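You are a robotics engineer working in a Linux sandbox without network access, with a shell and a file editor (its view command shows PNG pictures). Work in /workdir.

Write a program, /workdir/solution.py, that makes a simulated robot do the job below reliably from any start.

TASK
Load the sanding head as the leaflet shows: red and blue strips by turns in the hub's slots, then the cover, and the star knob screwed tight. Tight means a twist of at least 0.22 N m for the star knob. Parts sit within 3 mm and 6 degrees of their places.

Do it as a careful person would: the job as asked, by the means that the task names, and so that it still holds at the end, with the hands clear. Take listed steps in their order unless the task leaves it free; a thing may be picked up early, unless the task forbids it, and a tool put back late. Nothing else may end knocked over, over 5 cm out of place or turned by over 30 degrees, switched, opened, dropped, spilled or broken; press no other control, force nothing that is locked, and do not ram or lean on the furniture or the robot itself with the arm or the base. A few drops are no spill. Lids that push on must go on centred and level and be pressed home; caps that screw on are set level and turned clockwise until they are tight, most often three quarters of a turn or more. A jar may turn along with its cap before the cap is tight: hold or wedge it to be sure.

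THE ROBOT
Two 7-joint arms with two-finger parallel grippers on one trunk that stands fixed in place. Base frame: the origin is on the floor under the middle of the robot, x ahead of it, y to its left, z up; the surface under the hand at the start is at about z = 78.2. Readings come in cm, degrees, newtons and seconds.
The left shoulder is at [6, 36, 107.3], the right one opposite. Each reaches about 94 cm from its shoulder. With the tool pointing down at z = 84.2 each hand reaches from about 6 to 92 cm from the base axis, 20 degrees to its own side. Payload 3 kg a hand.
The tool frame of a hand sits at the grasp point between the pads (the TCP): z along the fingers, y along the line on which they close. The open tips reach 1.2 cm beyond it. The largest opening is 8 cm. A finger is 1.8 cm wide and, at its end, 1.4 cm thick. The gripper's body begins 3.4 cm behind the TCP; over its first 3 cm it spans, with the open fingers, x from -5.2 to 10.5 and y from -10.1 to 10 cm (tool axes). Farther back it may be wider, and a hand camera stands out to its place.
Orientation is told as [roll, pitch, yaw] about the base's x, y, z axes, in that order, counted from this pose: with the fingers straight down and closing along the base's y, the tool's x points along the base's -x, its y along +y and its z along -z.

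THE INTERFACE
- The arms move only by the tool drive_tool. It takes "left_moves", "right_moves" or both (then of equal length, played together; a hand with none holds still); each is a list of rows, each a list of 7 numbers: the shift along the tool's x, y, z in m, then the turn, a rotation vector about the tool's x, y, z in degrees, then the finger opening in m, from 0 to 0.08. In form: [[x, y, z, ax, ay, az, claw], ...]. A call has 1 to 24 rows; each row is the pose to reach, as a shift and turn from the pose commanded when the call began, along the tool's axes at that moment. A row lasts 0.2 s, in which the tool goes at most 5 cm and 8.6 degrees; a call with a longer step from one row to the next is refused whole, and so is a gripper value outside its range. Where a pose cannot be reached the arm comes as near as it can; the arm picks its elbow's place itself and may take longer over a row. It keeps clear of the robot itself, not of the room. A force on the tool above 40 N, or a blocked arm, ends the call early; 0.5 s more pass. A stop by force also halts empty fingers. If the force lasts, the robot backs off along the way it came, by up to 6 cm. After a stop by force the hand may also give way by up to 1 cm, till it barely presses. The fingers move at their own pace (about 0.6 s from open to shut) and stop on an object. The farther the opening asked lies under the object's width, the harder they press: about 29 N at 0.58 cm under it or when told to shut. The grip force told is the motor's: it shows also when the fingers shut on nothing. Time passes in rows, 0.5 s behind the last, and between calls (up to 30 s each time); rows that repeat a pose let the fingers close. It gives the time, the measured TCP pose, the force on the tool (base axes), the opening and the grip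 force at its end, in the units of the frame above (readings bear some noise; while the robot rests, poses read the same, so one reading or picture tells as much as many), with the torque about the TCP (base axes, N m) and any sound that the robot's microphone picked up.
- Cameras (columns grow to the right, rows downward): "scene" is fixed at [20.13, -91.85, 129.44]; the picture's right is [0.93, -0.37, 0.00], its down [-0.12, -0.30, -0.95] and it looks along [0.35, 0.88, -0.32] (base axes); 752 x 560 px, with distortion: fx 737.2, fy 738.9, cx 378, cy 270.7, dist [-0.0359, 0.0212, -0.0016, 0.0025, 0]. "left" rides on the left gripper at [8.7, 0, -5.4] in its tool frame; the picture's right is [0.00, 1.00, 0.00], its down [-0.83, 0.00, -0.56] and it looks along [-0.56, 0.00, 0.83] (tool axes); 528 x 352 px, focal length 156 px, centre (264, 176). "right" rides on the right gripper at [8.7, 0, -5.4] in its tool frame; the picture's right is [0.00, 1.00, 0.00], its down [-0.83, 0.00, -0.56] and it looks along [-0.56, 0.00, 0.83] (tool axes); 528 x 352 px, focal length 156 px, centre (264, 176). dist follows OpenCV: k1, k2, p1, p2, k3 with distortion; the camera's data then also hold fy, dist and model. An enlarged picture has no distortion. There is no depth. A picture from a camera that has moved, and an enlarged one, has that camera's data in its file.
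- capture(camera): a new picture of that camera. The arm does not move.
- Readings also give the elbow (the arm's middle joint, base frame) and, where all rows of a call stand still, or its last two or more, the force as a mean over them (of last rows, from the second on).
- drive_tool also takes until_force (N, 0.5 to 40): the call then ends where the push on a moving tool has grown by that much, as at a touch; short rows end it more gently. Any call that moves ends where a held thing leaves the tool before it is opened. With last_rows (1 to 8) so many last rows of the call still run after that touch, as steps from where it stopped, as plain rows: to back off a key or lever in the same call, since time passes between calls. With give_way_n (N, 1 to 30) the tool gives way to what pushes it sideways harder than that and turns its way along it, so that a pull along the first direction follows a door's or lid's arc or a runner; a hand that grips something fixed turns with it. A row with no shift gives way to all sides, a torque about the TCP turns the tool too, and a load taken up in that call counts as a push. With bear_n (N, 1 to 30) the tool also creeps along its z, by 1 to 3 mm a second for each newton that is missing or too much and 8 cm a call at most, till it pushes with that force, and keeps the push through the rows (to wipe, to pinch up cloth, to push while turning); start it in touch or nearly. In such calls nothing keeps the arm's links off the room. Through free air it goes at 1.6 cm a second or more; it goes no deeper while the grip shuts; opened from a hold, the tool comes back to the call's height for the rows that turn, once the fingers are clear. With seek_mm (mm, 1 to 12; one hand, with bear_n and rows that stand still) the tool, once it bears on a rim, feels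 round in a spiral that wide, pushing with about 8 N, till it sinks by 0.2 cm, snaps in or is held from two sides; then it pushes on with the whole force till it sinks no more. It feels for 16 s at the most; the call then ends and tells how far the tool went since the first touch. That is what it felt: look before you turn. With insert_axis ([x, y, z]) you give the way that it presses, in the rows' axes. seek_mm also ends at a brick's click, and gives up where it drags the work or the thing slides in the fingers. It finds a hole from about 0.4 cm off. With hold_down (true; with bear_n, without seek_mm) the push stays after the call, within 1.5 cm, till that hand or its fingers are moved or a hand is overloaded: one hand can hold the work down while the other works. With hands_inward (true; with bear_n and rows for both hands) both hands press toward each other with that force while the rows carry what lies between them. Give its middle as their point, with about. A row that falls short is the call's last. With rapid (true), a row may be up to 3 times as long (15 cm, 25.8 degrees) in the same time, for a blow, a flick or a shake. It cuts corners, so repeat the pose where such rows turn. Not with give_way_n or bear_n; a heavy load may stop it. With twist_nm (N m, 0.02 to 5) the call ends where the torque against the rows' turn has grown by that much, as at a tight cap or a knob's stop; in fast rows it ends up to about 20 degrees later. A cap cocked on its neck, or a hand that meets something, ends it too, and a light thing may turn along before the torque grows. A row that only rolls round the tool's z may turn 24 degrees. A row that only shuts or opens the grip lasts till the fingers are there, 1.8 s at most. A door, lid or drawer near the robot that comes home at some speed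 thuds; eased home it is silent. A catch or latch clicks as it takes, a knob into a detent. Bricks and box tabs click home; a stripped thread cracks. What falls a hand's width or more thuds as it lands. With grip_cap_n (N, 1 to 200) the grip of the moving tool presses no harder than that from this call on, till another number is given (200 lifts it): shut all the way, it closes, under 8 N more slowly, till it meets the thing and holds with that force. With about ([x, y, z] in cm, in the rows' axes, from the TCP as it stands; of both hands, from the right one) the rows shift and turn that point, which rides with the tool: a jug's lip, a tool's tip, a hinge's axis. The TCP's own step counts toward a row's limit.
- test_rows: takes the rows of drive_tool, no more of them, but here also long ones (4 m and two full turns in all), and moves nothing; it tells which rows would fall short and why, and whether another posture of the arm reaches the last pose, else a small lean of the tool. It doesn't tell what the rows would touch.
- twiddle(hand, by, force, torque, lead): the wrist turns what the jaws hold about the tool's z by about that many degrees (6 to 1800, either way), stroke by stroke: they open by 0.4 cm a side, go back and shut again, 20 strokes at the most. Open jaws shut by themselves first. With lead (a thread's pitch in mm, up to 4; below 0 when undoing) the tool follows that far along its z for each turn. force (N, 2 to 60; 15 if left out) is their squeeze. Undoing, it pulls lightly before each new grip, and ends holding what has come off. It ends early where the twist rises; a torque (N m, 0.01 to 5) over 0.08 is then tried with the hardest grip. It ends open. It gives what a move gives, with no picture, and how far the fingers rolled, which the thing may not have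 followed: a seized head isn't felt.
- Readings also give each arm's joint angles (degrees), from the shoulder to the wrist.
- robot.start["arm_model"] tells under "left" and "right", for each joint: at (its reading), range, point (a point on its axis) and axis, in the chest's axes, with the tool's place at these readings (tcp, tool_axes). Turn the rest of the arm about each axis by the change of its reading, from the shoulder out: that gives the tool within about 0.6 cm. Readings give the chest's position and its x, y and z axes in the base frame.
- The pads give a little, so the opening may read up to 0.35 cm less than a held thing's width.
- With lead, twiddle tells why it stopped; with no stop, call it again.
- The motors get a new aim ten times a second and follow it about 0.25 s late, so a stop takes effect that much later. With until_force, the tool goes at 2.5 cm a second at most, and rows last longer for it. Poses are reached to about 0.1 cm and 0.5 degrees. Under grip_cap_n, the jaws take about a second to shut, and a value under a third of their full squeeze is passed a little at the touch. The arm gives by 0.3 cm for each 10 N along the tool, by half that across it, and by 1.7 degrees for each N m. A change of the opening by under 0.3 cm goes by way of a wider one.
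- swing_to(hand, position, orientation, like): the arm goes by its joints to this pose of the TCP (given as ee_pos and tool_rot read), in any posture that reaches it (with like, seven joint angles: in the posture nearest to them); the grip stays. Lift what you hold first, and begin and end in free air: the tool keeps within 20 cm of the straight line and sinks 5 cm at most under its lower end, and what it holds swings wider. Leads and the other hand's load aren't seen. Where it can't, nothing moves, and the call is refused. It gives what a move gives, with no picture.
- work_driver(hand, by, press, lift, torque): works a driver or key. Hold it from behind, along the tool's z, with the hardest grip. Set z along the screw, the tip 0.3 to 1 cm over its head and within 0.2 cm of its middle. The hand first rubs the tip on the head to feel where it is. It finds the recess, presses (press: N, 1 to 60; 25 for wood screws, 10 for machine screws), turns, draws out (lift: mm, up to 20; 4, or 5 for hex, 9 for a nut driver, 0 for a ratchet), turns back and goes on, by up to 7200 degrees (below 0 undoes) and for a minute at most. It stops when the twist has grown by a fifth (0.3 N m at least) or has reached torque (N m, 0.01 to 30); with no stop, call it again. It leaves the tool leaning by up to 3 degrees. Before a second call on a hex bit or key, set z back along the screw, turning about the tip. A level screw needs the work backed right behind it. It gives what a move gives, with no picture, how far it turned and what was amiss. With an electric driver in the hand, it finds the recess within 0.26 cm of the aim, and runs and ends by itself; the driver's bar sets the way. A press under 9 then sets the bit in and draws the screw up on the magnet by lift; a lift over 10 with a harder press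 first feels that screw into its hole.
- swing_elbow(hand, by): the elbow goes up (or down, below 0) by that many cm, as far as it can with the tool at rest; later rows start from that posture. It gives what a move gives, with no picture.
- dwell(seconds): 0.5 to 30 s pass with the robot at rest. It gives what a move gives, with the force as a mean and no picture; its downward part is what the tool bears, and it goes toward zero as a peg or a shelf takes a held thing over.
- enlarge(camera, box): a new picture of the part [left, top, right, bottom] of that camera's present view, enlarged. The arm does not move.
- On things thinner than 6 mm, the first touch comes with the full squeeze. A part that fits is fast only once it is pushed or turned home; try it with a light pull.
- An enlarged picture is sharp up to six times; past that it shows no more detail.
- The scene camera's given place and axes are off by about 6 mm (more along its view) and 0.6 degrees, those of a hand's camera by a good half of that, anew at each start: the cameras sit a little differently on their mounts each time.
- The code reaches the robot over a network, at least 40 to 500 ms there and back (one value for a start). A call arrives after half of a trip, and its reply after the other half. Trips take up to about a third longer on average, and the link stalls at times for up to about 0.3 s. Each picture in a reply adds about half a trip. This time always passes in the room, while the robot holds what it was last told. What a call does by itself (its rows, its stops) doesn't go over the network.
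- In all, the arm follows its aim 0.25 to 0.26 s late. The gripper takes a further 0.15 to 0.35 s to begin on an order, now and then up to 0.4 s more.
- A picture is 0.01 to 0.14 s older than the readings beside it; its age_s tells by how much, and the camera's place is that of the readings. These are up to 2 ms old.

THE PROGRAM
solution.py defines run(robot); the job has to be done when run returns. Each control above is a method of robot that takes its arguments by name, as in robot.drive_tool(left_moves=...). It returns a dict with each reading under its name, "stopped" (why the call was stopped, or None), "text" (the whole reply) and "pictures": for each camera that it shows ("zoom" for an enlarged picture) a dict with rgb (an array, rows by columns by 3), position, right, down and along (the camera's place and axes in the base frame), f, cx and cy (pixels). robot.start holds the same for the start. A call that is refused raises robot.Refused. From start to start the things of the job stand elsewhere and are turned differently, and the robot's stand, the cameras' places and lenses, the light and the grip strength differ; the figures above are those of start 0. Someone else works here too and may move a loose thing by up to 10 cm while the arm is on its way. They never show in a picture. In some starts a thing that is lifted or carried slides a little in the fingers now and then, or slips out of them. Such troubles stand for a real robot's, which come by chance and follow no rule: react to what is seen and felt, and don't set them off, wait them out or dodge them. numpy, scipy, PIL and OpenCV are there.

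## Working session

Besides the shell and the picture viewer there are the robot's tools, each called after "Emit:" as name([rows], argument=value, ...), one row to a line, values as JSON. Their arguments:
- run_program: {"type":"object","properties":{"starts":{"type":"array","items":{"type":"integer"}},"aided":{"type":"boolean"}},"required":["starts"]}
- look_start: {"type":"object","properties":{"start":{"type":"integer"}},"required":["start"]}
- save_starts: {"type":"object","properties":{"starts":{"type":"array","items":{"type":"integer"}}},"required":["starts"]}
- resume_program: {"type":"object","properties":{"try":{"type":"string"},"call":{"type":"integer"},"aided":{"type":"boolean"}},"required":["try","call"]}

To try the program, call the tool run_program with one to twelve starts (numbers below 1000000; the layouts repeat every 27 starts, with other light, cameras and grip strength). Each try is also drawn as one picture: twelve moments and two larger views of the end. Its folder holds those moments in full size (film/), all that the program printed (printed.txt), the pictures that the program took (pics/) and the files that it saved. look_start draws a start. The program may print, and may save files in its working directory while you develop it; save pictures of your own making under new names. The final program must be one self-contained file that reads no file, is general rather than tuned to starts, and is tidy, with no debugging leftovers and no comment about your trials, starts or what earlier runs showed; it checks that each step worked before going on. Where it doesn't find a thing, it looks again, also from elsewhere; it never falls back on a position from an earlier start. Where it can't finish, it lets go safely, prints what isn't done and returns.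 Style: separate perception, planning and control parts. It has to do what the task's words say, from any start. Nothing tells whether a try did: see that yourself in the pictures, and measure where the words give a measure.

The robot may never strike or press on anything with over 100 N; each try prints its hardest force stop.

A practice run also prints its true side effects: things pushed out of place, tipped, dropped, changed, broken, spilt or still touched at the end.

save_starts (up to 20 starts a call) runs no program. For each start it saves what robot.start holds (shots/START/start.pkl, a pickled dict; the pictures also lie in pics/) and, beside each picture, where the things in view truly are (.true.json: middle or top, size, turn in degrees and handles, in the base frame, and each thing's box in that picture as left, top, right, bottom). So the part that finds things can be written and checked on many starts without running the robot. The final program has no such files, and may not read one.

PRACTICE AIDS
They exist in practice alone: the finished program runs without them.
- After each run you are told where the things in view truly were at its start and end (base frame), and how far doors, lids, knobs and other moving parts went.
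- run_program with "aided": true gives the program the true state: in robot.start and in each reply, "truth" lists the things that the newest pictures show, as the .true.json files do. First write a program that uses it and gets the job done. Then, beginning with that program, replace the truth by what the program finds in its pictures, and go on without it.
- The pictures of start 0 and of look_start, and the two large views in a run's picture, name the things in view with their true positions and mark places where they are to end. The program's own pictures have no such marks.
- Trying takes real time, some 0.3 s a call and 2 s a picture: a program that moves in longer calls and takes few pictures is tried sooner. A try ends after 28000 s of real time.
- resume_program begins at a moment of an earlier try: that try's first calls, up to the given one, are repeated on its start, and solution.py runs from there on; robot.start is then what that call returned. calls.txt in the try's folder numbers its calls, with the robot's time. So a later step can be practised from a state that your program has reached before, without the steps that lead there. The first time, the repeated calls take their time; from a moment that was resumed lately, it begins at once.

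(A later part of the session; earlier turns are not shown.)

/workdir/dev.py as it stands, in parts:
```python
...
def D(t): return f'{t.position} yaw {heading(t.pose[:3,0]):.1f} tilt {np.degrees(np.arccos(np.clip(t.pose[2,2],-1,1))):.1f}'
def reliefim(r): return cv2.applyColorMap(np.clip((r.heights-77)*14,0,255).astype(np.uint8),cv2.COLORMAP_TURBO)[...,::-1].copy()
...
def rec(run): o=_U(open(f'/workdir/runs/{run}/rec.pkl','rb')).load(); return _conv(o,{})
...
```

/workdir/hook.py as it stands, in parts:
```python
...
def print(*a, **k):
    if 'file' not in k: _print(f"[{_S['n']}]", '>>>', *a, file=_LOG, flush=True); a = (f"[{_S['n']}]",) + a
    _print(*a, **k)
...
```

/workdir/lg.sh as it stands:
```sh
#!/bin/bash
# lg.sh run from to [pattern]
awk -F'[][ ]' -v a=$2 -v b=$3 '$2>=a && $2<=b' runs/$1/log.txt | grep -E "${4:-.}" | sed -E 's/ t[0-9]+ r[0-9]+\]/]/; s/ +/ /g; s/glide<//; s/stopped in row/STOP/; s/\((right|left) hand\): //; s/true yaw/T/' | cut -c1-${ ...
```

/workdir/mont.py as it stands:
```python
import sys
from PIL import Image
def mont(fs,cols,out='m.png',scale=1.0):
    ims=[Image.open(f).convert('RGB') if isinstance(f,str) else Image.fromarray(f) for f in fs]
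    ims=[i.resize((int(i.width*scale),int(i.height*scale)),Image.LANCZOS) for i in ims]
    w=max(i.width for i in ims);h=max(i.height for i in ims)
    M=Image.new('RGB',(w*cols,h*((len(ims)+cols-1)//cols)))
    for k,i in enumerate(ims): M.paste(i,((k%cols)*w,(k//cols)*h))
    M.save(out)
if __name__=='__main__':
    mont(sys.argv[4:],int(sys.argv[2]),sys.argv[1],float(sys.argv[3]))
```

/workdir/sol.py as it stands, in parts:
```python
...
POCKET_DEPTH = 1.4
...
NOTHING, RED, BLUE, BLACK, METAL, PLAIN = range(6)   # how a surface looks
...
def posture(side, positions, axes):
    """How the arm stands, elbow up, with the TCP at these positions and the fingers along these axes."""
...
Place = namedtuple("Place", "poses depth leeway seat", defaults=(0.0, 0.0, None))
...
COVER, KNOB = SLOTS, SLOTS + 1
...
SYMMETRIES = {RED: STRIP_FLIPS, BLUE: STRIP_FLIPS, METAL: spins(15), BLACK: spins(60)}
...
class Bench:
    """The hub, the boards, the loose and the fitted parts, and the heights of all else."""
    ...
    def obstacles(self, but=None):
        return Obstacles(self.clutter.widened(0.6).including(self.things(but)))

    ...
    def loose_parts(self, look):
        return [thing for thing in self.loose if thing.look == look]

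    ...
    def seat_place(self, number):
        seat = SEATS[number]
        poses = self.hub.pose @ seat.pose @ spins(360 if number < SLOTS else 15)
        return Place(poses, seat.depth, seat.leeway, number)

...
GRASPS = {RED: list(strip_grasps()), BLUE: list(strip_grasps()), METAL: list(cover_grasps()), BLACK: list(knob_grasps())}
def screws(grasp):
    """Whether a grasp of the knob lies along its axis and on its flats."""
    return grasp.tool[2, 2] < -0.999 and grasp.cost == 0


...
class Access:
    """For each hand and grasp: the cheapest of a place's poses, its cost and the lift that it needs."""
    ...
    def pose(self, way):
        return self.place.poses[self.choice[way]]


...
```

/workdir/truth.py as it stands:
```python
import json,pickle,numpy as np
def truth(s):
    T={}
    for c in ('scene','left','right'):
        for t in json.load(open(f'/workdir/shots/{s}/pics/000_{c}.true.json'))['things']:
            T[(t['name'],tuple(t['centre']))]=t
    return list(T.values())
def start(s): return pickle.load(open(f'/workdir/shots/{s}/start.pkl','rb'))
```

```bash
cd /workdir; W=200 ./lg.sh 011_start2 40 480 'PLAN|>>>|#[0-9]+ (pick|track_hub|recognise|check_seat)' | cut -c1-190 | head -120
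```

```text
[42] PLAN #8 right w0.7 c0.0 red [ 67.9 -16.62 81.51] yaw -109.2 tilt 0.2 -> 0 lean 0/0 lift 0.0 spare 16.1/11.9 roll -9/-22
[46] #9 pick red [ 67.64 -17.03 81.51] yaw -98.1 tilt 0.3 (0.94 0.88 1.00) moved 0.48 11.0 | err [ 0.04 0.07 -0.09] T -101.0 tilt 0
[51] #11 track_hub hub [67.18 0.02 86.8 ] yaw -86.7 tilt 0.0 (1.00 1.00 1.00) moved 0.32 0.1 | err [-0.32 0.02 3. ] T -90.0 tilt 0
[56] #12 check_seat red [67.54 -5.27 84.2 ] yaw -85.5 tilt 0.2 (0.97 0.96 1.00) moved 0.07 1.2 | err [0.04 0.03 0. ] T -89.0 tilt 0
[56] PLAN #13 left w0.7 c0.0 red [61.96 15.25 81.56] yaw -84.2 tilt 0.2 -> 8 lean 0/0 lift 0.0 spare 20.8/13.1 roll 18/79
[60] #14 pick red [61.96 15.23 81.56] yaw -83.9 tilt 0.2 (0.89 0.88 0.95) moved 0.02 0.5 | err [-0.04 -0.07 -0.04] T -84.0 tilt 0
[65] #16 track_hub hub [67.51 -0.05 86.81] yaw -90.1 tilt 0.0 (1.00 1.00 1.00) moved 0.34 3.5 | err [ 0.01 -0.05 3.01] T -90.0 tilt 0
[70] #17 check_seat red [62.44 -1.71 84.26] yaw -161.9 tilt 0.1 (1.00 0.99 1.00) moved 0.03 0.3 | err [-0.06 -0.01 0.06] T -162.0 tilt 1
[70] PLAN #18 left w0.7 c0.0 red [75.67 16.75 81.57] yaw -84.0 tilt 0.1 -> 4 lean 0/0 lift 0.0 spare 8.3/8.6 roll 23/-125
[73] #19 pick red [75.68 16.77 81.57] yaw -83.8 tilt 0.1 (0.92 0.90 0.95) moved 0.02 0.3 | err [-0.02 -0.03 -0.03] T -84.0 tilt 0
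[79] #21 track_hub hub [67.49 -0.07 86.8 ] yaw -90.1 tilt 0.0 (0.99 0.99 1.00) moved 0.03 0.0 | err [-0.01 -0.07 3. ] T -90.0 tilt 0
[84] #22 check_seat red [70.65 4.22 84.23] yaw 53.8 tilt 0.1 (1.00 1.00 0.99) moved 0.03 0.1 | err [ 0.05 -0.08 0.03] T 54.0 tilt 1
[84] PLAN #23 right w0.7 c0.0 red [ 63.69 -15.8 81.51] yaw -98.4 tilt 0.1 -> 6 lean 0/0 lift 0.0 spare 19.6/9.8 roll -18/134
[87] #24 pick red [ 63.42 -15.56 81.5 ] yaw -104.1 tilt 6.0 (0.16 0.24 0.09) moved 0.36 8.2 | err [ 0.52 0.74 -0.1 ] T -101.0 tilt 0
[87] >>> Setback: the red strip is not where it was.
[105] #26 recognise
[105] #27 recognise red [ 83.57 -43.12 83.3 ] yaw -6.4 tilt 94.2 (0.16 0.18 0.90) moved 0.70 6.6 | err [ 11.67 -25.12 1.7 ] T -101.0 tilt 0
[105] #28 recognise red [ 83.53 -43.18 83.34] yaw -7.7 tilt 96.8 (0.15 0.22 0.89) moved 0.09 4.3 | err [ 11.63 -25.18 1.74] T -101.0 tilt 0
[111] #29 recognise
[111] #30 recognise red [ 62.91 -15.75 81.87] yaw 1.3 tilt 90.3 (0.52 0.45 0.98) moved 0.65 7.4 | err [0.01 0.55 0.27] T -101.0 tilt 0
[111] #31 recognise red [ 62.93 -16.07 81.52] yaw -97.3 tilt 0.4 (0.85 0.85 0.98) moved 0.13 1.7 | err [ 0.03 0.23 -0.08] T -101.0 tilt 0
[111] PLAN #32 right w0.7 c0.0 red [ 62.93 -16.07 81.52] yaw -97.3 tilt 0.4 -> 6 lean 0/0 lift 0.0 spare 20.4/9.8 roll -19/134
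[114] #33 pick red [ 62.92 -16.2 81.53] yaw -97.3 tilt 0.4 (0.83 0.80 1.00) moved 0.13 0.6 | err [ 0.02 0.1 -0.07] T -101.0 tilt 0
[120] #35 track_hub hub [67.77 0.23 86.78] yaw -86.7 tilt 0.0 (1.00 1.00 1.00) moved 0.42 3.5 | err [0.27 0.23 2.98] T -90.0 tilt 0
[127] #36 check_seat red [64.22 4.2 84.17] yaw 131.1 tilt 0.1 (0.78 0.80 1.00) moved 0.25 1.8 | err [ 0.12 -0. -0.03] T 128.0 tilt 1
[127] PLAN #37 right w5.2 c3.0 red [ 72.06 -17.21 81.55] yaw -95.5 tilt 0.1 -> 2 lean 5/5 lift 2.2 spare 13.6/6.4 roll 69/-6
[129] #38 pick red [ 71.99 -17.05 81.56] yaw -95.3 tilt 1.8 (0.46 0.37 0.78) moved 0.18 1.7 | err [ 0.19 0.95 -0.04] T -101.0 tilt 0
[129] >>> Setback: the red strip is not where it was.
[147] #40 recognise
[147] #41 recognise red [ 83.53 -43.19 83.33] yaw -8.8 tilt 98.2 (0.18 0.18 0.91) moved 0.45 8.3 | err [ 11.73 -25.19 1.73] T -101.0 tilt 0
[147] #42 recognise red [ 83.52 -43.25 83.33] yaw -10.7 tilt 101.0 (0.16 0.19 0.92) moved 0.06 3.8 | err [ 11.72 -25.25 1.73] T -101.0 tilt 0
[153] #43 recognise
[153] #44 recognise red [ 71.79 -17.67 82.64] yaw -117.0 tilt 88.0 (0.39 0.43 0.87) moved 0.11 7.9 | err [-0.01 0.33 1.04] T -101.0 tilt 0
[153] #45 recognise red [ 71.88 -17.88 81.57] yaw -97.3 tilt 0.1 (0.82 0.79 0.95) moved 0.62 91.9 | err [ 0.08 0.12 -0.03] T -101.0 tilt 0
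[153] PLAN #46 right w5.2 c3.0 red [ 71.88 -17.88 81.57] yaw -97.3 tilt 0.1 -> 2 lean 5/5 lift 2.2 spare 13.9/6.4 roll 70/-6
[155] #47 pick red [ 71.8 -17.97 81.57] yaw -97.5 tilt 0.4 (0.91 0.86 0.99) moved 0.12 0.5 | err [ 0. 0.03 -0.03] T -101.0 tilt 0
[160] #49 track_hub hub [67.62 -0.23 86.79] yaw -87.8 tilt 0.0 (0.19 0.19 0.97) moved 0.49 1.1 | err [ 0.32 -0.23 2.99] T -88.0 tilt 0
[166] >>> Setback: the hub is not where it was.
[166] PLAN #51 right w5.2 c3.0 red [ 71.88 -17.88 81.57] yaw -97.3 tilt 0.1 -> 2 lean 5/5 lift 2.2 spare 13.9/6.4 roll 70/-6
[168] #52 pick red [ 71.86 -17.91 81.58] yaw -97.6 tilt 0.4 (0.89 0.86 0.99) moved 0.04 0.5 | err [-0.04 -0.01 -0.02] T -101.0 tilt 0
[173] #54 track_hub hub [67.52 -0.3 86.79] yaw -87.3 tilt 0.0 (0.28 0.29 1.00) moved 0.59 0.6 | err [ 0.22 -0.3 2.99] T -88.0 tilt 0
[179] >>> Setback: the hub is not where it was.
[179] PLAN #56 right w5.2 c3.0 red [ 71.88 -17.88 81.57] yaw -97.3 tilt 0.1 -> 2 lean 5/5 lift 2.2 spare 13.9/6.4 roll 70/-6
[181] #57 pick red [ 71.83 -17.98 81.57] yaw -97.6 tilt 0.4 (0.88 0.84 0.99) moved 0.11 0.5 | err [ 0.03 0.02 -0.03] T -101.0 tilt 0
[186] #59 track_hub hub [67.36 -0.34 86.77] yaw -85.1 tilt 0.1 (1.00 1.00 1.00) moved 0.71 1.6 | err [ 0.06 -0.34 2.97] T -88.0 tilt 0
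[191] #60 check_seat red [72.51 -1.5 84.22] yaw -13.3 tilt 0.2 (1.00 0.93 1.00) moved 0.06 0.3 | err [ 0.11 -0. 0.02] T -16.0 tilt 1
[197] #62 recognise
[197] #63 recognise blue [ 76.39 -18.74 81.55] yaw -96.8 tilt 0.2 (0.91 0.85 1.00) moved 0.59 17.0 | err [-0.01 0.06 -0.05] T -100.0 tilt 0
[197] #64 recognise blue [ 76.39 -18.74 81.55] yaw -96.8 tilt 0.1 (0.91 0.85 1.00) moved 0.00 0.0 | err [-0.01 0.06 -0.05] T -100.0 tilt 0
[197] PLAN #65 right w0.7 c0.0 blue [ 58.97 -15.16 81.58] yaw -100.5 tilt 0.1 -> 9 lean 0/0 lift 0.0 spare 23.9/14.7 roll -13/14
[200] #66 pick blue [ 58.75 -15.97 81.58] yaw -109.2 tilt 1.3 (0.15 0.21 0.04) moved 0.84 8.7 | err [ 0.45 -0.47 -0.02] T -99.0 tilt 0
[200] >>> Setback: the blue strip is not where it was.
[219] #68 recognise
[219] #69 recognise blue [80.22 17.52 82.63] yaw 60.2 tilt 90.6 (0.41 0.45 0.65) moved 0.25 1.0 | err [-0.08 0.22 1.03] T -84.0 tilt 0
[219] #70 recognise blue [80.26 17.29 81.95] yaw -81.8 tilt 6.8 (0.46 0.51 0.74) moved 0.29 88.9 | err [-0.04 -0.01 0.35] T -84.0 tilt 0
[225] #71 recognise
[225] #72 recognise blue [81.84 19.57 75.59] yaw 107.6 tilt 52.0 (0.10 0.13 0.00) moved 0.48 22.9 | err [ 1.54 2.27 -6.01] T -84.0 tilt 0
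[225] #73 recognise blue [82.09 18.98 75.16] yaw -41.4 tilt 125.6 (0.14 0.15 0.00) moved 0.31 101.2 | err [ 1.79 1.68 -6.44] T -84.0 tilt 0
[231] #74 recognise
[231] #75 recognise blue [70.38 17.18 83.23] yaw 90.2 tilt 151.6 (0.21 0.30 0.78) moved 0.19 20.3 | err [-0.72 0.88 1.63] T -84.0 tilt 0
[231] #76 recognise blue [70.12 16.73 83.57] yaw 142.3 tilt 107.5 (0.30 0.34 0.67) moved 0.30 8.6 | err [-0.98 0.43 1.97] T -84.0 tilt 0
[251] #78 recognise
[251] #79 recognise blue [ 58.25 -15.14 81.88] yaw 90.4 tilt 90.7 (0.64 0.58 0.86) moved 0.38 16.5 | err [-0.05 0.36 0.28] T -99.0 tilt 0
[251] #80 recognise blue [ 58.23 -15.45 81.59] yaw -95.8 tilt 0.3 (0.90 0.85 0.91) moved 0.08 1.3 | err [-0.07 0.05 -0.01] T -99.0 tilt 0
[251] PLAN #81 right w0.7 c0.0 blue [ 58.23 -15.45 81.59] yaw -95.8 tilt 0.3 -> 9 lean 0/0 lift 0.0 spare 24.6/14.7 roll -19/14
[253] #82 pick blue [ 58.29 -15.47 81.59] yaw -95.8 tilt 0.3 (0.94 0.91 1.00) moved 0.06 0.3 | err [-0.01 0.03 -0.01] T -99.0 tilt 0
[258] #84 track_hub hub [67.04 0.13 86.81] yaw -85.0 tilt 0.0 (0.98 0.98 1.00) moved 0.57 0.1 | err [-0.26 0.13 3.01] T -88.0 tilt 0
[263] #85 check_seat blue [64.39 -4.45 84.28] yaw -119.6 tilt 0.1 (0.89 0.89 1.00) moved 0.09 1.4 | err [-0.01 0.05 -0.02] T -123.0 tilt 0
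[263] PLAN #86 left w0.7 c0.0 blue [71.1 16.26 81.55] yaw -83.7 tilt 0.1 -> 7 lean 0/0 lift 0.0 spare 12.5/15.4 roll 21/116
[267] #87 pick blue [71.13 16.26 81.56] yaw -83.7 tilt 0.1 (0.89 0.88 0.95) moved 0.03 0.1 | err [ 0.03 -0.04 -0.04] T -84.0 tilt 0
[272] #89 track_hub hub [67.34 -0.11 86.81] yaw -88.4 tilt 0.0 (0.99 0.99 1.00) moved 0.38 3.4 | err [ 0.04 -0.11 3.01] T -88.0 tilt 0
[277] #90 check_seat blue [62.24 1.39 84.26] yaw 163.8 tilt 0.1 (1.00 1.00 1.00) moved 0.01 0.2 | err [ 0.04 -0.01 -0.04] T 164.0 tilt 0
[277] PLAN #91 left w5.2 c3.0 blue [80.29 17.26 81.55] yaw -84.3 tilt 0.2 -> 5 lean 0/0 lift 1.9 spare 4.1/12.2 roll -65/107
[280] #92 pick blue [80.28 17.28 81.59] yaw -84.0 tilt 0.7 (0.89 0.83 0.88) moved 0.05 0.6 | err [-0.02 -0.02 -0.01] T -84.0 tilt 0
[286] #94 track_hub hub [67.33 -0.08 86.8 ] yaw -88.4 tilt 0.0 (1.00 1.00 1.00) moved 0.03 0.0 | err [ 0.03 -0.08 3. ] T -88.0 tilt 0
[291] #95 check_seat blue [67.2 5.21 84.23] yaw 90.8 tilt 0.4 (1.00 0.93 0.99) moved 0.04 0.9 | err [ 0. -0.09 0.03] T 91.0 tilt 0
[291] PLAN #96 left w5.2 c5.0 blue [ 76.39 -18.74 81.55] yaw -96.8 tilt 0.1 -> 1 lean 40/40 lift 2.0 spare 1.1/7.3 roll 74/27
[293] #97 pick blue [ 76.28 -18.69 81.55] yaw -99.3 tilt 0.3 (0.99 0.91 0.99) moved 0.12 2.5 | err [-0.02 -0.09 -0.05] T -99.0 tilt 0
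[298] #99 track_hub hub [67.31 -0.12 86.81] yaw -88.4 tilt 0.0 (1.00 1.00 1.00) moved 0.05 0.0 | err [ 0.01 -0.12 3.01] T -88.0 tilt 0
[303] #100 check_seat blue [70.59 -4.32 84.2 ] yaw -52.4 tilt 0.1 (1.00 0.95 0.97) moved 0.06 0.1 | err [-0.01 -0.12 -0.1 ] T -52.0 tilt 0
[303] PLAN #101 right w5.2 c3.0 blue [ 77.37 -17.79 81.54] yaw -101.2 tilt 0.0 -> 3 lean 15/15 lift 2.2 spare 11.3/5.1 roll 81/-47
[307] #102 pick blue [ 77.14 -17.53 81.54] yaw -85.1 tilt 0.3 (0.09 0.12 0.00) moved 0.35 16.1 | err [ 6.54 -13.33 -2.76] T -52.0 tilt 0
[307] >>> Setback: the blue strip is not where it was.
[327] #104 recognise
[327] #105 recognise blue [66.46 16.08 82.77] yaw -57.6 tilt 88.7 (0.50 0.44 0.85) moved 0.05 17.2 | err [-0.04 0.28 1.17] T -84.0 tilt 0
[327] #106 recognise blue [66.47 15.74 82.39] yaw -84.0 tilt 0.3 (0.58 0.66 0.80) moved 0.15 1.4 | err [-0.03 -0.06 0.79] T -84.0 tilt 0
[327] PLAN #107 left w0.7 c0.0 blue [66.47 15.74 82.39] yaw -84.0 tilt 0.3 -> 3 lean 0/0 lift 0.0 spare 16.6/5.8 roll 20/-92
[330] #108 pick blue [66.51 15.82 82.38] yaw -83.4 tilt 0.1 (0.54 0.50 0.79) moved 0.09 0.8 | err [0.01 0.02 0.78] T -84.0 tilt 0
[330] >>> Setback: the blue strip is not where it was.
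[348] #110 recognise
[348] #111 recognise blue [66.5 16.14 81.92] yaw -142.9 tilt 89.2 (0.48 0.51 0.85) moved 0.37 15.4 | err [0. 0.34 0.32] T -84.0 tilt 0
[348] #112 recognise blue [66.51 15.78 81.56] yaw -83.7 tilt 0.3 (0.82 0.80 0.89) moved 0.15 1.3 | err [ 0.01 -0.02 -0.04] T -84.0 tilt 0
[348] PLAN #113 left w0.7 c0.0 blue [66.51 15.78 81.56] yaw -83.7 tilt 0.3 -> 3 lean 0/0 lift 0.0 spare 16.7/5.8 roll 20/-92
[350] #114 pick blue [66.5 15.8 81.57] yaw -83.8 tilt 0.2 (0.89 0.87 0.90) moved 0.02 0.1 | err [ 0. 0. -0.03] T -84.0 tilt 0
[356] #116 track_hub hub [67.32 -0.11 86.8 ] yaw -88.4 tilt 0.0 (1.00 1.00 1.00) moved 0.02 0.0 | err [ 0.02 -0.11 3. ] T -88.0 tilt 0
[363] #117 check_seat blue [72.33 1.73 84.26] yaw 19.9 tilt 0.3 (1.00 0.99 0.94) moved 0.05 0.4 | err [ 0.03 -0.07 0.06] T 20.0 tilt 1
[369] #119 recognise
[369] #120 recognise cove [63.08 24.06 79.91] yaw 179.4 tilt 0.2 (1.00 0.92 1.00) moved 0.53 11.8 | err [-0.02 -0.04 0.01] T -103.0 tilt 0
[369] #121 recognise cove [63.08 24.06 79.91] yaw 178.8 tilt 0.2 (1.00 0.93 1.00) moved 0.00 0.6 | err [-0.02 -0.04 0.01] T -103.0 tilt 0
[369] PLAN #122 left w2.8 c0.0 cove [63.08 24.06 79.91] yaw 178.8 tilt 0.2 -> 10 lean 0/0 lift 0.0 spare 22.2/9.5 roll 5/-2
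[371] #123 pick cove [63.07 24.08 79.93] yaw -62.0 tilt 0.2 (1.00 0.94 0.99) moved 0.03 0.8 | err [-0.03 -0.02 0.03] T -103.0 tilt 0
[375] >>> Setback: the cover slipped out of the fingers.
[393] #125 recognise
[393] #126 recognise cove [63.64 20.23 79.67] yaw 0.0 tilt 164.7 (0.86 0.86 0.97) moved 0.12 31.1 | err [ 0.04 -0.37 -1.13] T -100.0 tilt 16
[393] #127 recognise cove [63.61 20.55 80.82] yaw 179.5 tilt 15.4 (0.98 0.96 0.98) moved 0.01 0.5 | err [ 0.01 -0.05 0.02] T -100.0 tilt 16
[393] PLAN #128 left w2.8 c0.0 cove [63.61 20.55 80.82] yaw 179.5 tilt 15.4 -> 10 lean 6/10 lift 0.0 spare 21.9/11.9 roll 39/79
[395] #129 pick cove [63.59 20.57 80.85] yaw -92.2 tilt 15.6 (1.00 0.81 1.00) moved 0.05 1.2 | err [-0.01 -0.03 0.05] T -100.0 tilt 16
[400] #131 track_hub hub [67.36 -0.11 86.81] yaw -88.4 tilt 0.0 (0.97 0.97 0.99) moved 0.03 0.0 | err [ 0.06 -0.11 3.01] T -88.0 tilt 0
[405] #132 check_seat cove [67.4 -0.15 87.66] yaw -88.0 tilt 0.2 (0.96 0.85 0.97) moved 0.09 0.4 | err [ 0. -0.05 0.06] T -172.0 tilt 0
[413] #134 recognise
[413] #135 recognise star [ 62.71 -24.03 81.8 ] yaw 53.7 tilt 179.7 (0.80 0.66 0.94) moved 0.17 53.7 | err [0.01 0.07 1.4 ] T 51.0 tilt 0
[413] #136 recognise star [ 62.7 -24.04 80.35] yaw -126.1 tilt 0.4 (0.99 0.96 1.00) moved 0.01 0.2 | err [ 0. 0.06 -0.05] T 51.0 tilt 0
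[413] PLAN #137 right w3.5 c0.0 star [ 62.7 -24.04 80.35] yaw -126.1 tilt 0.4 -> 11 lean 0/0 lift 0.0 spare 22.4/9.5 roll 3/-1
[415] #138 pick star [ 62.68 -24.03 80.35] yaw 53.8 tilt 0.6 (0.97 0.94 0.97) moved 0.02 0.3 | err [-0.02 0.07 -0.05] T 51.0 tilt 0
[420] #140 track_hub cove [67.38 -0.13 87.63] yaw -89.0 tilt 0.0 (0.97 0.84 0.99) moved 0.04 0.6 | err [-0.02 -0.03 0.03] T -172.0 tilt 0
[427] >>> Setback: the star knob slipped out of the fingers.
[445] #142 recognise
[445] #143 recognise star [ 72.11 -43.67 83.22] yaw -125.5 tilt 13.5 (0.31 0.25 0.98) moved 0.47 25.5 | err [-18.69 -25.57 3.72] T 162.0 tilt 180
[445] #144 recognise star [ 71.84 -43.8 84.48] yaw 52.8 tilt 170.0 (0.30 0.22 0.98) moved 0.15 4.0 | err [-18.96 -25.7 4.98] T 162.0 tilt 180
[451] #145 recognise
```

View /workdir/runs/011_start2/film.png

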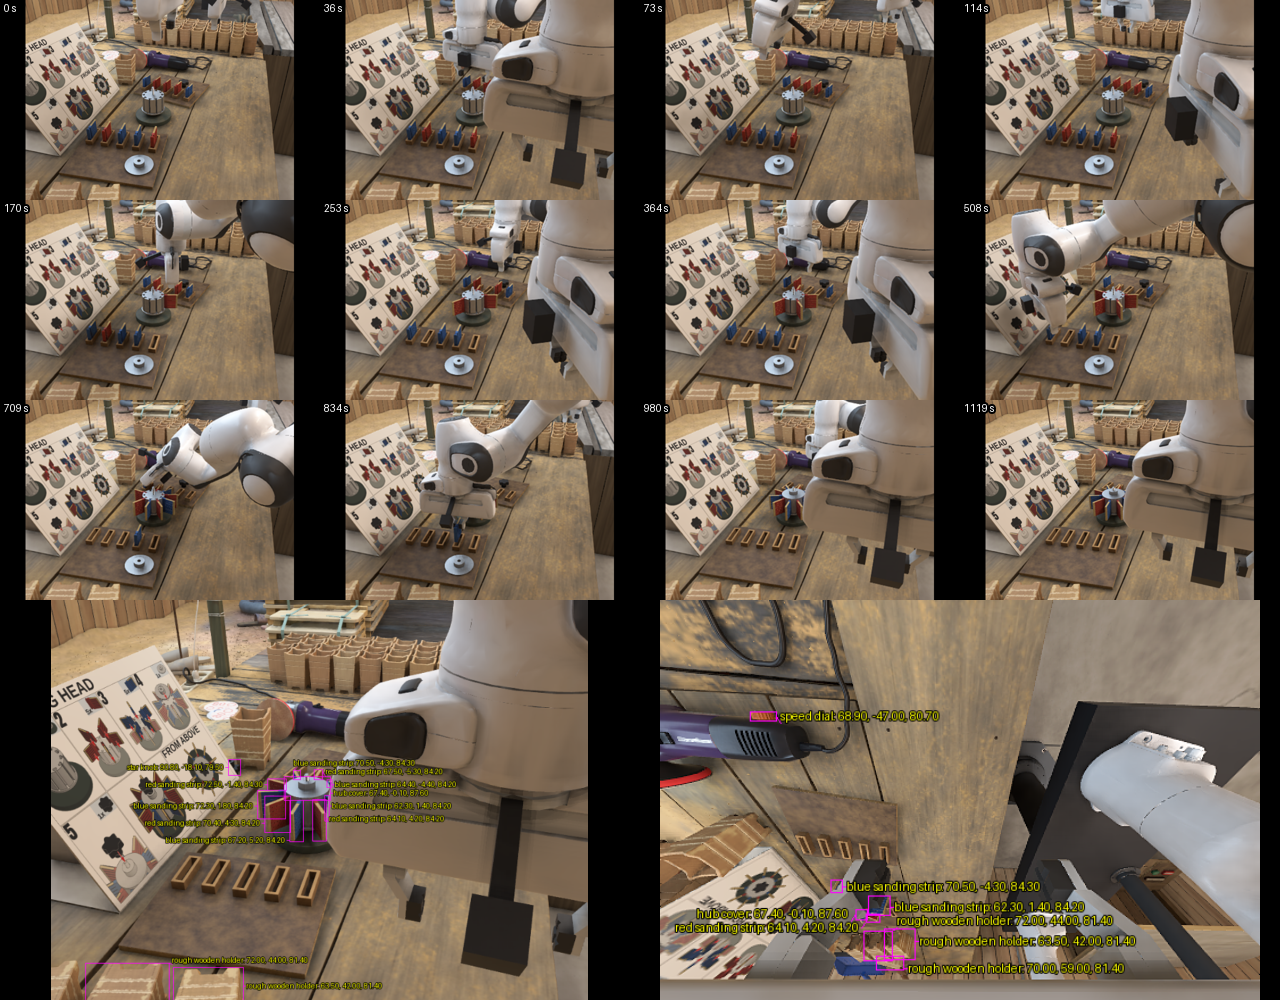

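```bash
cd /workdir && W=230 ./lg.sh 011_start2 0 18; W=230 ./lg.sh 011_start2 371 375;  W=230 ./lg.sh 011_start2 396 405; W=260 ./lg.sh 011_start2 414 428; grep mounts runs/011_start*/log.txt
```

```text
[1] travel<park r 12 [39.94, -43.98, 104.27] e [-0.06 0.02 0.07] w 8.01 F [-0.7, -0.4, 0.2] M [0.03, 0.0, 0.01] q7 18 elb 138 
[2] travel<views_round l 17 [67.31, 0.13, 93.8] e [0.11 0.13 0. ] w 7.99 F [0.0, 0.4, 0.5] M [0.03, 0.02, 0.02] q7 67 elb 128 
[3] #0 calibrate_on_hub hub [67.15 -0.16 86.79] yaw -90.2 tilt 0.3 (1.00 1.00 1.00) moved 0.06 1.8 | err [-0.35 -0.16 2.99] T -90.0 tilt 0
[4] travel<views_round l 22 [67.17, -0.13, 93.81] e [-0.03 -0.13 0.01] w 7.99 F [0.9, -0.2, 0.3] M [-0.01, 0.0, -0.02] q7 -35 elb 127 
[5] #1 calibrate_on_hub hub [67.52 0.28 86.81] yaw -90.2 tilt 0.2 (1.00 1.00 1.00) moved 0.03 1.8 | err [0.02 0.28 3.01] T -90.0 tilt 0
[6] travel<views_round l 22 [67.08, 0.09, 93.79] e [-0.12 0.09 -0.01] w 7.99 F [-0.1, -0.5, -0.4] M [0.0, 0.02, 0.01] q7 -137 elb 126 
[7] #2 calibrate_on_hub hub [67.78 -0.21 86.8 ] yaw -90.2 tilt 0.0 (1.00 1.00 1.00) moved 0.02 1.8 | err [ 0.28 -0.21 3. ] T -90.0 tilt 0
[8] travel<park l 24 [40.16, 44.08, 104.31] e [0.16 0.08 0.11] w 7.99 F [-0.2, 0.6, 0.1] M [0.02, -0.01, 0.01] q7 -122 elb 136 
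[9] travel<park l 1 [39.98, 44.01, 104.17] e [-0.02 0.01 -0.03] w 7.99 F [-0.1, 0.4, 0.5] M [-0.01, 0.01, 0.01] q7 -122 elb 136 
[10] travel<views_round r 24 [67.62, -0.13, 93.76] e [ 0.14 -0.06 -0.04] w 8.01 F [0.3, 0.2, 0.6] M [0.01, 0.0, -0.02] q7 70 elb 128 
[11] #3 calibrate_on_hub hub [67.34 0.28 87.42] yaw -90.0 tilt 0.2 (1.00 1.00 1.00) moved 0.75 2.0 | err [-0.16 0.28 3.62] T -90.0 tilt 0
[12] travel<views_round r 22 [67.46, -0.07, 93.67] e [-0.02 -0. -0.13] w 8.01 F [-0.1, 0.7, -0.4] M [-0.01, -0.01, 0.01] q7 -32 elb 126 
[13] #4 calibrate_on_hub hub [67.35 -0.26 87.45] yaw -90.1 tilt 0.2 (1.00 1.00 1.00) moved 0.88 2.1 | err [-0.15 -0.26 3.65] T -90.0 tilt 0
[14] travel<views_round r 22 [67.46, -0.03, 93.8] e [-0.02 0.04 0. ] w 8.01 F [0.3, -0.7, 0.0] M [-0.03, -0.01, 0.01] q7 -135 elb 124 
[15] #5 calibrate_on_hub hub [67.79 -0.06 87.43] yaw -90.1 tilt 0.0 (1.00 1.00 1.00) moved 0.80 1.9 | err [ 0.29 -0.06 3.63] T -90.0 tilt 0
[16] travel<wide_views r 24 [69.38, -5.23, 101.15] e [-0.05 -0.11 -0.05] w 8.01 F [1.3, 0.3, 0.0] M [-0.02, 0.02, 0.05] q7 -24 elb 131 
[17] travel<wide_views r 13 [70.52, -8.0, 101.19] e [ 0.02 -0.02 -0.01] w 8.01 F [0.4, -0.3, 0.5] M [0.01, 0.02, 0.02] q7 36 elb 132 
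[371] #123 pick cove [63.07 24.08 79.93] yaw -62.0 tilt 0.2 (1.00 0.94 0.99) moved 0.03 0.8 | err [-0.03 -0.02 0.03] T -103.0 tilt 0
[372] feel<pick<transfer l 14 [62.98, 24.13, 80.9] e [-0.09 0.05 -0.02] w 4.18 F [0.6, -0.9, -0.5] M [-0.02, -0.01, -0.03] q7 -49 elb 130 
[373] open_to<pick<transfer l 1 [62.98, 24.13, 80.91] e [0. 0. 0.01] w 2.67 F [0.5, 0.4, -0.3] M [-0.02, 0.01, 0.0] q7 -49 elb 130 
[374] rise<pick l 3 [63.01, 24.03, 83.19] e [ 0.03 -0.1 -0.12] w 2.67 F [0.2, -0.1, -0.9] M [0.02, 0.02, -0.02] q7 -49 elb 132 
[375] travel<put l 15 [65.54, 9.22, 92.45] e [-1.76 9.24 0.18] w 0.0 F [0.7, -1.7, -0.2] M [0.09, -0.02, -0.04] q7 -44 elb 132 STOP 11 the held thing left 
[375] >>> Setback: the cover slipped out of the fingers.
[396] feel<pick<transfer l 13 [63.54, 20.75, 81.9] e [-0.02 -0.12 -0.04] w 4.2 F [0.0, -0.5, -0.8] M [0.0, -0.01, 0.02] q7 -72 elb 130 
[397] open_to<pick<transfer l 1 [63.54, 20.76, 81.9] e [0. 0.01 0. ] w 2.7 F [0.6, 0.1, 0.6] M [0.0, -0.01, 0.02] q7 -72 elb 130 
[398] rise<pick l 4 [63.58, 20.89, 84.25] e [ 0.04 0.13 -0.05] w 2.7 F [-0.3, 0.3, -0.9] M [0.02, -0.01, 0.01] q7 -73 elb 132 
[399] travel<put l 22 [67.2, -0.24, 92.41] e [-0.02 -0.1 0.05] w 2.7 F [0.4, 0.8, -0.1] M [0.0, -0.02, -0.01] q7 -114 elb 128 
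[400] #130 track_load cove [67.33 -0.27 91.36] yaw -163.2 tilt 0.6 (0.73 0.77 0.88) moved 0.04 0.3 | err [ 0.03 -0.07 0.06] T -171.0 tilt 0
[400] #131 track_hub hub [67.36 -0.11 86.81] yaw -88.4 tilt 0.0 (0.97 0.97 0.99) moved 0.03 0.0 | err [ 0.06 -0.11 3.01] T -88.0 tilt 0
[401] put<transfer l 2 [67.18, 0.03, 91.71] e [-0.08 0.2 -0. ] w 2.7 F [-0.5, 0.0, -0.4] M [-0.01, 0.02, -0.02] q7 -113 elb 128 
[402] feel<lower<put l 18 [67.27, -0.16, 88.67] e [0.01 0.01 0.36] w 2.7 F [-0.1, 1.6, -0.3] M [0.04, -0.04, -0.01] q7 -112 elb 127 STOP 16 the force on the to 
[403] open_to<let_go<transfer l 1 [67.31, -0.28, 88.68] e [ 0.04 -0.12 0.01] w 4.18 F [-0.3, -0.1, -0.2] M [0.03, 0.03, -0.01] q7 -112 elb 127 
[404] rise<let_go l 5 [67.26, -0.23, 93.22] e [-0.05 0.05 0.04] w 4.18 F [0.4, 0.8, -0.4] M [0.01, 0.0, 0.0] q7 -114 elb 128 
[405] #132 check_seat cove [67.4 -0.15 87.66] yaw -88.0 tilt 0.2 (0.96 0.85 0.97) moved 0.09 0.4 | err [ 0. -0.05 0.06] T -172.0 tilt 0
[405] #133 places 3 [[62.9, -24.1, 80.6], [69.4, -43.6, 78.8], [74.4, -44.6, 81.7], [69.9, 4.4, 80.6], [65.9, 4.4, 81.7], [83.4, -40.1, 79.6], [66.4, -4.6, 81.7], [62.4, 1.9, 80.6]]
[414] travel<pick r 23 [62.62, -24.14, 85.77] e [-0.09 -0.11 0.02] w 5.38 F [-0.5, 0.3, 0.5] M [-0.04, 0.02, 0.0] q7 -7 elb 126 
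[415] #138 pick star [ 62.68 -24.03 80.35] yaw 53.8 tilt 0.6 (0.97 0.94 0.97) moved 0.02 0.3 | err [-0.02 0.07 -0.05] T 51.0 tilt 0
[416] feel<pick<transfer r 14 [62.61, -23.97, 81.34] e [-0.08 0.06 0.09] w 5.38 F [-0.1, 0.0, 0.1] M [0.0, 0.01, -0.02] q7 -5 elb 124 
[417] open_to<pick<transfer r 1 [62.62, -23.98, 81.31] e [ 0.01 -0.01 -0.03] w 3.5 F [-0.1, 0.4, -1.2] M [0.01, -0.01, 0.03] q7 -5 elb 124 
[418] rise<pick r 3 [62.51, -24.16, 83.63] e [-0.11 -0.18 -0.08] w 3.5 F [-0.3, 0.2, 0.3] M [0.0, 0.02, 0.02] q7 -6 elb 125 
[419] travel<put r 15 [67.46, -0.01, 92.74] e [ 0.11 0.1 -0.05] w 3.5 F [-0.8, 0.5, -0.2] M [0.01, -0.03, -0.01] q7 -20 elb 121 
[420] #139 track_load star [67.44 0.04 91.79] yaw 76.9 tilt 1.2 (0.74 0.77 1.00) moved 0.07 1.2 | err [ 0.04 0.04 -0.01] T 75.0 tilt 1
[420] #140 track_hub cove [67.38 -0.13 87.63] yaw -89.0 tilt 0.0 (0.97 0.84 0.99) moved 0.04 0.6 | err [-0.02 -0.03 0.03] T -172.0 tilt 0
[421] put<transfer r 2 [67.33, -0.16, 92.14] e [-0.1 -0.01 0.02] w 3.5 F [0.4, 0.3, 0.3] M [-0.02, 0.03, -0.01] q7 -20 elb 121 
[422] feel<lower<put r 8 [67.5, -0.13, 91.7] e [0.07 0.02 0.48] w 3.5 F [0.3, -0.5, 0.6] M [-0.03, 0.02, 0.0] q7 -20 elb 120 STOP 8 the force on the to 
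[423] twist<screw_tight<transfer r 12 [67.54, -0.08, 91.7] e [0.04 0.05 0. ] w 3.5 F [-0.6, -1.0, 4.1] M [-0.04, 0.06, 0.0] q7 97 elb 125 
[424] open_to<screw_tight<transfer r 1 [67.53, -0.07, 91.73] e [-0.01 0.01 0.03] w 5.41 F [0.1, 0.3, 0.4] M [0.02, -0.05, -0.02] q7 97 elb 125 
[425] twist<screw_tight<transfer r 11 [67.49, -0.12, 91.53] e [-0.04 -0.05 -0.2 ] w 5.41 F [-0.1, -0.4, 0.0] M [0.02, -0.01, 0.01] q7 -133 elb 118 
[426] open_to<screw_tight<transfer r 1 [67.48, -0.13, 91.49] e [-0.01 -0.01 -0.04] w 0.0 F [0.2, -0.5, -0.2] M [0.02, 0.0, 0.01] q7 -132 elb 118 
[427] twist<screw_tight<transfer r 22 [67.48, -0.14, 90.72] e [ 0. -0.01 -0.77] w 0.0 F [-0.5, 0.5, 3.4] M [0.07, 0.01, 0.01] q7 93 elb 125 
[427] >>> Setback: the star knob slipped out of the fingers.
[428] travel<wide_views r 15 [70.43, -8.17, 101.19] e [ 0.05 -0.04 -0.01] w 8.01 F [-0.7, -0.1, -0.1] M [0.0, -0.05, -0.02] q7 43 elb 132 
runs/011_start2/log.txt:[480 t1119 r1261] mounts [('left', array([-0.14,  0.22,  0.19]), array([-0.19,  0.09, -0.04])), ('right', array([-0.55, -0.12,  0.7 ]), array([-0.08,  1.75, -2.78]))]
runs/011_start6/log.txt:[270 t681 r732] mounts [('left', array([-0.13,  0.41, -0.01]), array([ 0.47, -0.29, -0.44])), ('right', array([ 0.07, -0.17,  0.05]), array([ 0.21, -1.  ,  0.88]))]
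runs/011_start9/log.txt:[123 t295 r319] mounts [('left', array([-0.11, -0.02, -0.17]), array([ 0.13,  0.22, -0.12])), ('right', array([0.05, 0.01, 0.23]), array([-0.01, -0.4 , -0.03]))]
```

```bash
cd /workdir && W=230 ./lg.sh 011_start6 232 258; W=200 ./lg.sh 011_start9 48 123 'PLAN|>>>|recogn|places'; sed -n 256,257p runs/011_start6/calls.txt | cut -c1-600
```

```text
[233] travel<wide_views r 8 [57.64, -7.96, 99.21] e [ 0.12 -0. 0.01] w 8.01 F [-0.3, -1.0, -0.2] M [0.01, 0.02, 0.01] q7 -4 elb 128 
[234] #77 places 3 [[67.5, -43.0, 78.8], [73.5, -45.0, 81.7], [52.0, -29.0, 79.6], [83.0, -41.5, 78.8], [83.0, -47.5, 81.7], [67.0, -1.5, 87.5], [89.0, -50.0, 80.6], [66.0, -4.5, 81.7]]
[235] travel<views_round r 20 [67.41, -43.01, 86.92] e [-0.11 -0.05 -0. ] w 8.01 F [-0.2, 0.5, -0.1] M [0.01, -0.01, 0.02] q7 28 elb 120 
[237] travel<views_round r 22 [67.39, -43.04, 85.74] e [-0.13 -0.08 -0.06] w 8.01 F [-1.2, -1.1, -1.0] M [0.01, 0.03, -0.02] q7 -78 elb 124 
[239] travel<views_round r 22 [67.63, -42.96, 85.88] e [ 0.11 -0. -0.04] w 8.01 F [-0.1, 1.0, 0.0] M [-0.01, -0.02, 0.0] q7 -180 elb 128 
[240] #78 recognise
[240] #79 recognise star [ 70.34 -42.95 79.75] yaw -64.8 tilt 10.5 (0.16 0.14 1.00) moved 0.39 44.8 | err [ 18.34 -14.15 0.25] T -155.0 tilt 0
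[240] #80 recognise star [ 70.29 -43. 79.75] yaw -65.7 tilt 13.6 (0.15 0.14 1.00) moved 0.07 3.3 | err [ 18.29 -14.2 0.25] T -155.0 tilt 0
[241] travel<views_round r 7 [73.61, -44.89, 88.68] e [ 0.09 0.07 -0.02] w 8.01 F [0.4, 0.0, -0.2] M [0.02, 0.0, 0.02] q7 -178 elb 124 
[243] travel<views_round r 22 [73.55, -44.82, 88.7] e [0.03 0.14 0. ] w 8.01 F [0.0, -0.2, -0.5] M [0.03, 0.01, 0.02] q7 -74 elb 121 
[245] travel<views_round r 22 [73.56, -45.04, 88.69] e [ 0.04 -0.08 -0.01] w 8.01 F [0.2, -0.1, -0.2] M [0.01, -0.02, 0.02] q7 32 elb 117 
[246] #81 recognise
[246] #82 recognise star [ 70.78 -42.78 82.32] yaw 3.9 tilt 21.2 (0.18 0.21 1.00) moved 0.29 9.6 | err [ 18.78 -13.98 2.82] T -155.0 tilt 0
[246] #83 recognise star [ 71.06 -43.47 83.79] yaw -172.3 tilt 145.4 (0.24 0.20 1.00) moved 0.26 13.5 | err [ 19.06 -14.67 4.29] T -155.0 tilt 0
[247] travel<views_round r 13 [52.14, -28.86, 86.61] e [0.12 0.1 0.01] w 8.01 F [1.0, 0.0, -0.6] M [-0.01, 0.02, -0.01] q7 19 elb 124 
[249] travel<views_round r 22 [51.93, -29.01, 86.53] e [-0.09 -0.05 -0.07] w 8.01 F [-0.3, -1.0, 0.3] M [0.01, -0.01, -0.02] q7 -86 elb 130 
[251] travel<views_round r 22 [52.08, -28.95, 86.53] e [ 0.06 0.01 -0.07] w 8.01 F [1.2, -0.4, -0.2] M [0.0, 0.0, 0.05] q7 -181 elb 135 
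[252] #84 recognise
[252] #85 recognise star [ 51.96 -28.79 80.92] yaw -96.0 tilt 179.5 (0.82 0.67 0.94) moved 0.27 66.0 | err [-0.04 0.01 1.42] T -155.0 tilt 0
[252] #86 recognise star [ 51.95 -28.79 79.47] yaw 84.1 tilt 0.1 (0.99 0.95 1.00) moved 0.02 0.6 | err [-0.05 0.01 -0.03] T -155.0 tilt 0
[252] PLAN #87 left w3.5 c0.0 star [ 51.95 -28.79 79.47] yaw 84.1 tilt 0.1 -> 11 lean 0/0 lift 0.0 spare 1.1/9.3 roll -4/-1
[253] travel<park r 24 [40.96, -43.19, 104.23] e [ 0.29 -0.02 0.03] w 8.01 F [-0.2, -0.7, 0.4] M [-0.01, 0.01, 0.0] q7 -139 elb 132 
[254] travel<park r 3 [39.91, -43.95, 104.23] e [-0.09 0.05 0.03] w 8.01 F [0.2, -0.2, 0.4] M [0.0, 0.03, -0.02] q7 -137 elb 132 
[255] travel<pick l 24 [51.13, -22.78, 104.32] e [0.13 0.18 0.06] w 5.42 F [-0.2, 0.2, 1.1] M [-0.06, -0.01, 0.0] q7 -35 elb 127 
[256] travel<pick l 10 [51.8, -27.87, 104.32] e [-0.15 0.92 19.45] w 5.42 F [-0.4, 0.2, -0.1] M [-0.02, -0.02, 0.01] q7 -24 elb 116 SHORT 
[256] >>> Setback: the left arm fell short by 19.5 cm and 4 degrees.
[256] PLAN #88 left w3.5 c0.0 star [ 51.95 -28.79 79.47] yaw 84.1 tilt 0.1 -> 11 lean 0/0 lift 0.0 spare 1.1/9.3 roll -4/-1
[257] travel<pick l 10 [51.79, -27.87, 104.3] e [-0.16 0.92 19.43] w 5.42 F [-0.4, 0.1, 0.0] M [-0.05, 0.0, -0.02] q7 -24 elb 116 SHORT 
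[257] >>> Setback: the left arm fell short by 19.5 cm and 4 degrees.
[257] PLAN #89 left w3.5 c0.0 star [ 51.95 -28.79 79.47] yaw 84.1 tilt 0.1 -> 11 lean 0/0 lift 0.0 spare 1.1/9.3 roll -4/-1
[258] travel<pick l 10 [51.79, -27.87, 104.3] e [-0.16 0.92 19.43] w 5.42 F [0.2, -0.4, 0.0] M [0.0, -0.03, 0.02] q7 -24 elb 116 SHORT 
[258] >>> Setback: the left arm fell short by 19.5 cm and 4 degrees.
[258] PLAN #90 left w3.5 c0.0 star [ 51.95 -28.79 79.47] yaw 84.1 tilt 0.1 -> 11 lean 0/0 lift 0.0 spare 1.1/9.3 roll -4/-1
[50] >>> Setback: the red strip slipped out of the fingers.
[62] #10 places 1 [[54.4, -5.0, 78.8], [82.9, -38.0, 80.6]]
[68] #11 recognise
[68] #12 recognise red [54.57 -5.27 78.62] yaw -69.8 tilt 90.1 (0.98 0.94 1.00) moved 0.04 5.4 | err [-0.13 0.03 0.02] T -69.0 tilt 90
[68] #13 recognise red [54.57 -5.27 78.62] yaw -69.8 tilt 90.1 (0.99 0.94 1.00) moved 0.00 0.0 | err [-0.13 0.03 0.02] T -69.0 tilt 90
[68] PLAN #14 right w0.7 c0.0 red [ 65.38 -11.92 81.59] yaw -71.1 tilt 0.2 -> 8 lean 0/0 lift 0.0 spare 16.6/12.3 roll -42/63
[80] PLAN #19 right w0.7 c0.0 red [ 69.83 -10.59 81.57] yaw -73.2 tilt 0.2 -> 0 lean 0/0 lift 0.0 spare 12.0/9.9 roll -40/-15
[92] PLAN #24 left w0.7 c0.0 red [72.88 19.37 81.55] yaw -92.4 tilt 0.0 -> 4 lean 0/0 lift 0.0 spare 11.7/10.7 roll 33/-120
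[108] PLAN #29 left w0.7 c0.0 red [59.14 19.9 81.55] yaw -93.1 tilt 0.1 -> 2 lean 0/0 lift 0.0 spare 25.0/6.2 roll 31/-53
[121] PLAN #34 none
[121] >>> Giving up: no way was found to fit the red strip.
[123] >>> calls 123 robot s 294.8 real s 319
256 653.9 s drive_tool
257 655.6 s drive_tool
```

```bash
cd /workdir && cat > t8.py <<'E'
from t5 import *
def bench_rec(run,idx,R=None):
    R=R or rec(run); r=R[idx]; b=Bench(); b.__dict__.update(r[3]); return b,r[4]
if __name__=='__main__':
    b,look=bench_rec('011_start6',87)
    k=b.loose_parts(BLACK)[0]
    a=Access(BLACK,Place(k.pose@SYMMETRIES[BLACK],POCKET_DEPTH),b.obstacles(but=k)); s=Access(BLACK,b.seat_place(KNOB),b.obstacles())
    i=[n for n,g in enumerate(GRASPS[BLACK]) if screws(g)]; print(i,a.costs[:,i],s.costs[:,i])
    ims=[reliefim(b.obstacles().tight)]
    b,look=bench_rec('011_start9',14)
    k=b.loose_parts(RED)[-1]; print(D(k))
    a=Access(RED,Place(k.pose@SYMMETRIES[RED],POCKET_DEPTH),b.obstacles(but=k)); print(np.argwhere(np.isfinite(a.costs)).T, len(GRASPS[RED]))
    ims.append(reliefim(b.obstacles().tight))
    cv2.imwrite('m.png',np.hstack(ims)[...,::-1])
E
python3 t8.py; python3 --version
```

```text
[36] [[1.95]
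 [ inf]] [[0.4]
 [0.4]]
[54.57 -5.27 78.62] yaw -69.8 tilt 90.1
[] 166
Python 3.13.15
```

View /workdir/m.png

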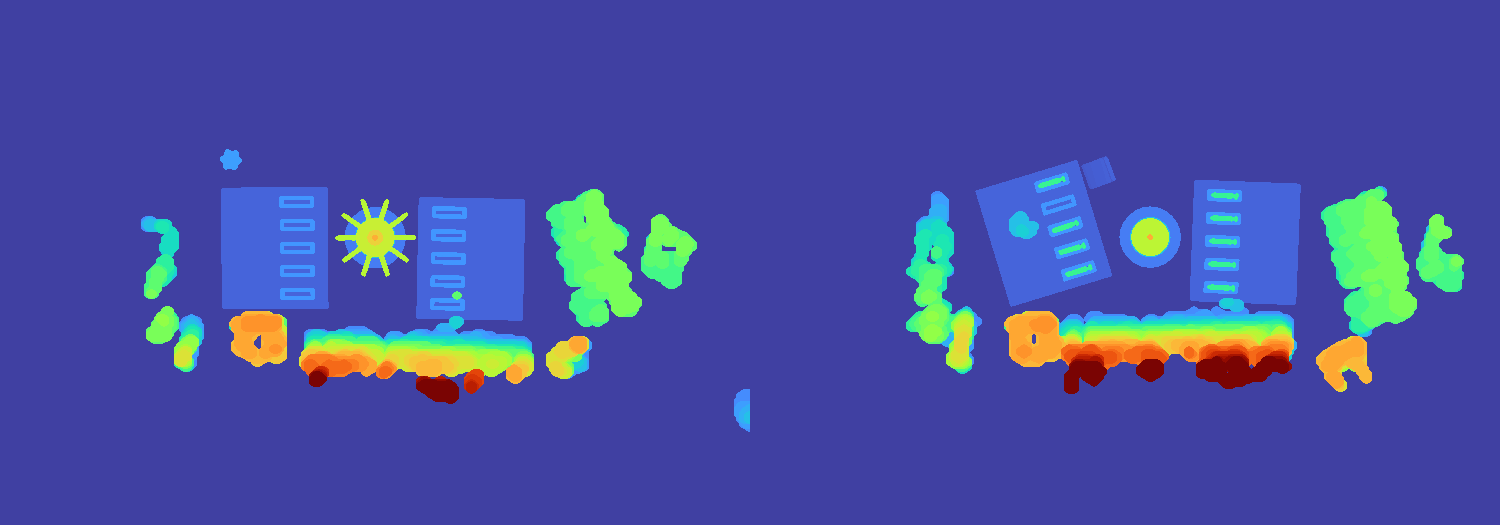

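```bash
cd /workdir && python3 - <<'E'
from dev import *
s=start(6); m=s['arm_model']['right']
print(m.keys())
for j in m['joints']: print(j)
print({k:v for k,v in m.items() if k!='joints'})
for p in [(52,-29,80),(52,-29,86.5),(45,-20,80),(40,-10,80),(45,0,80),(55,-36,80)]:
    print(p,posture('right',np.array(p,float),-Z))
E
```

```text
dict_keys(['at', 'range', 'point', 'axis', 'slides', 'tcp', 'tool_axes'])Traceback (most recent call last):
  File "<stdin>", line 4, in <module>
KeyError: 'joints'
```

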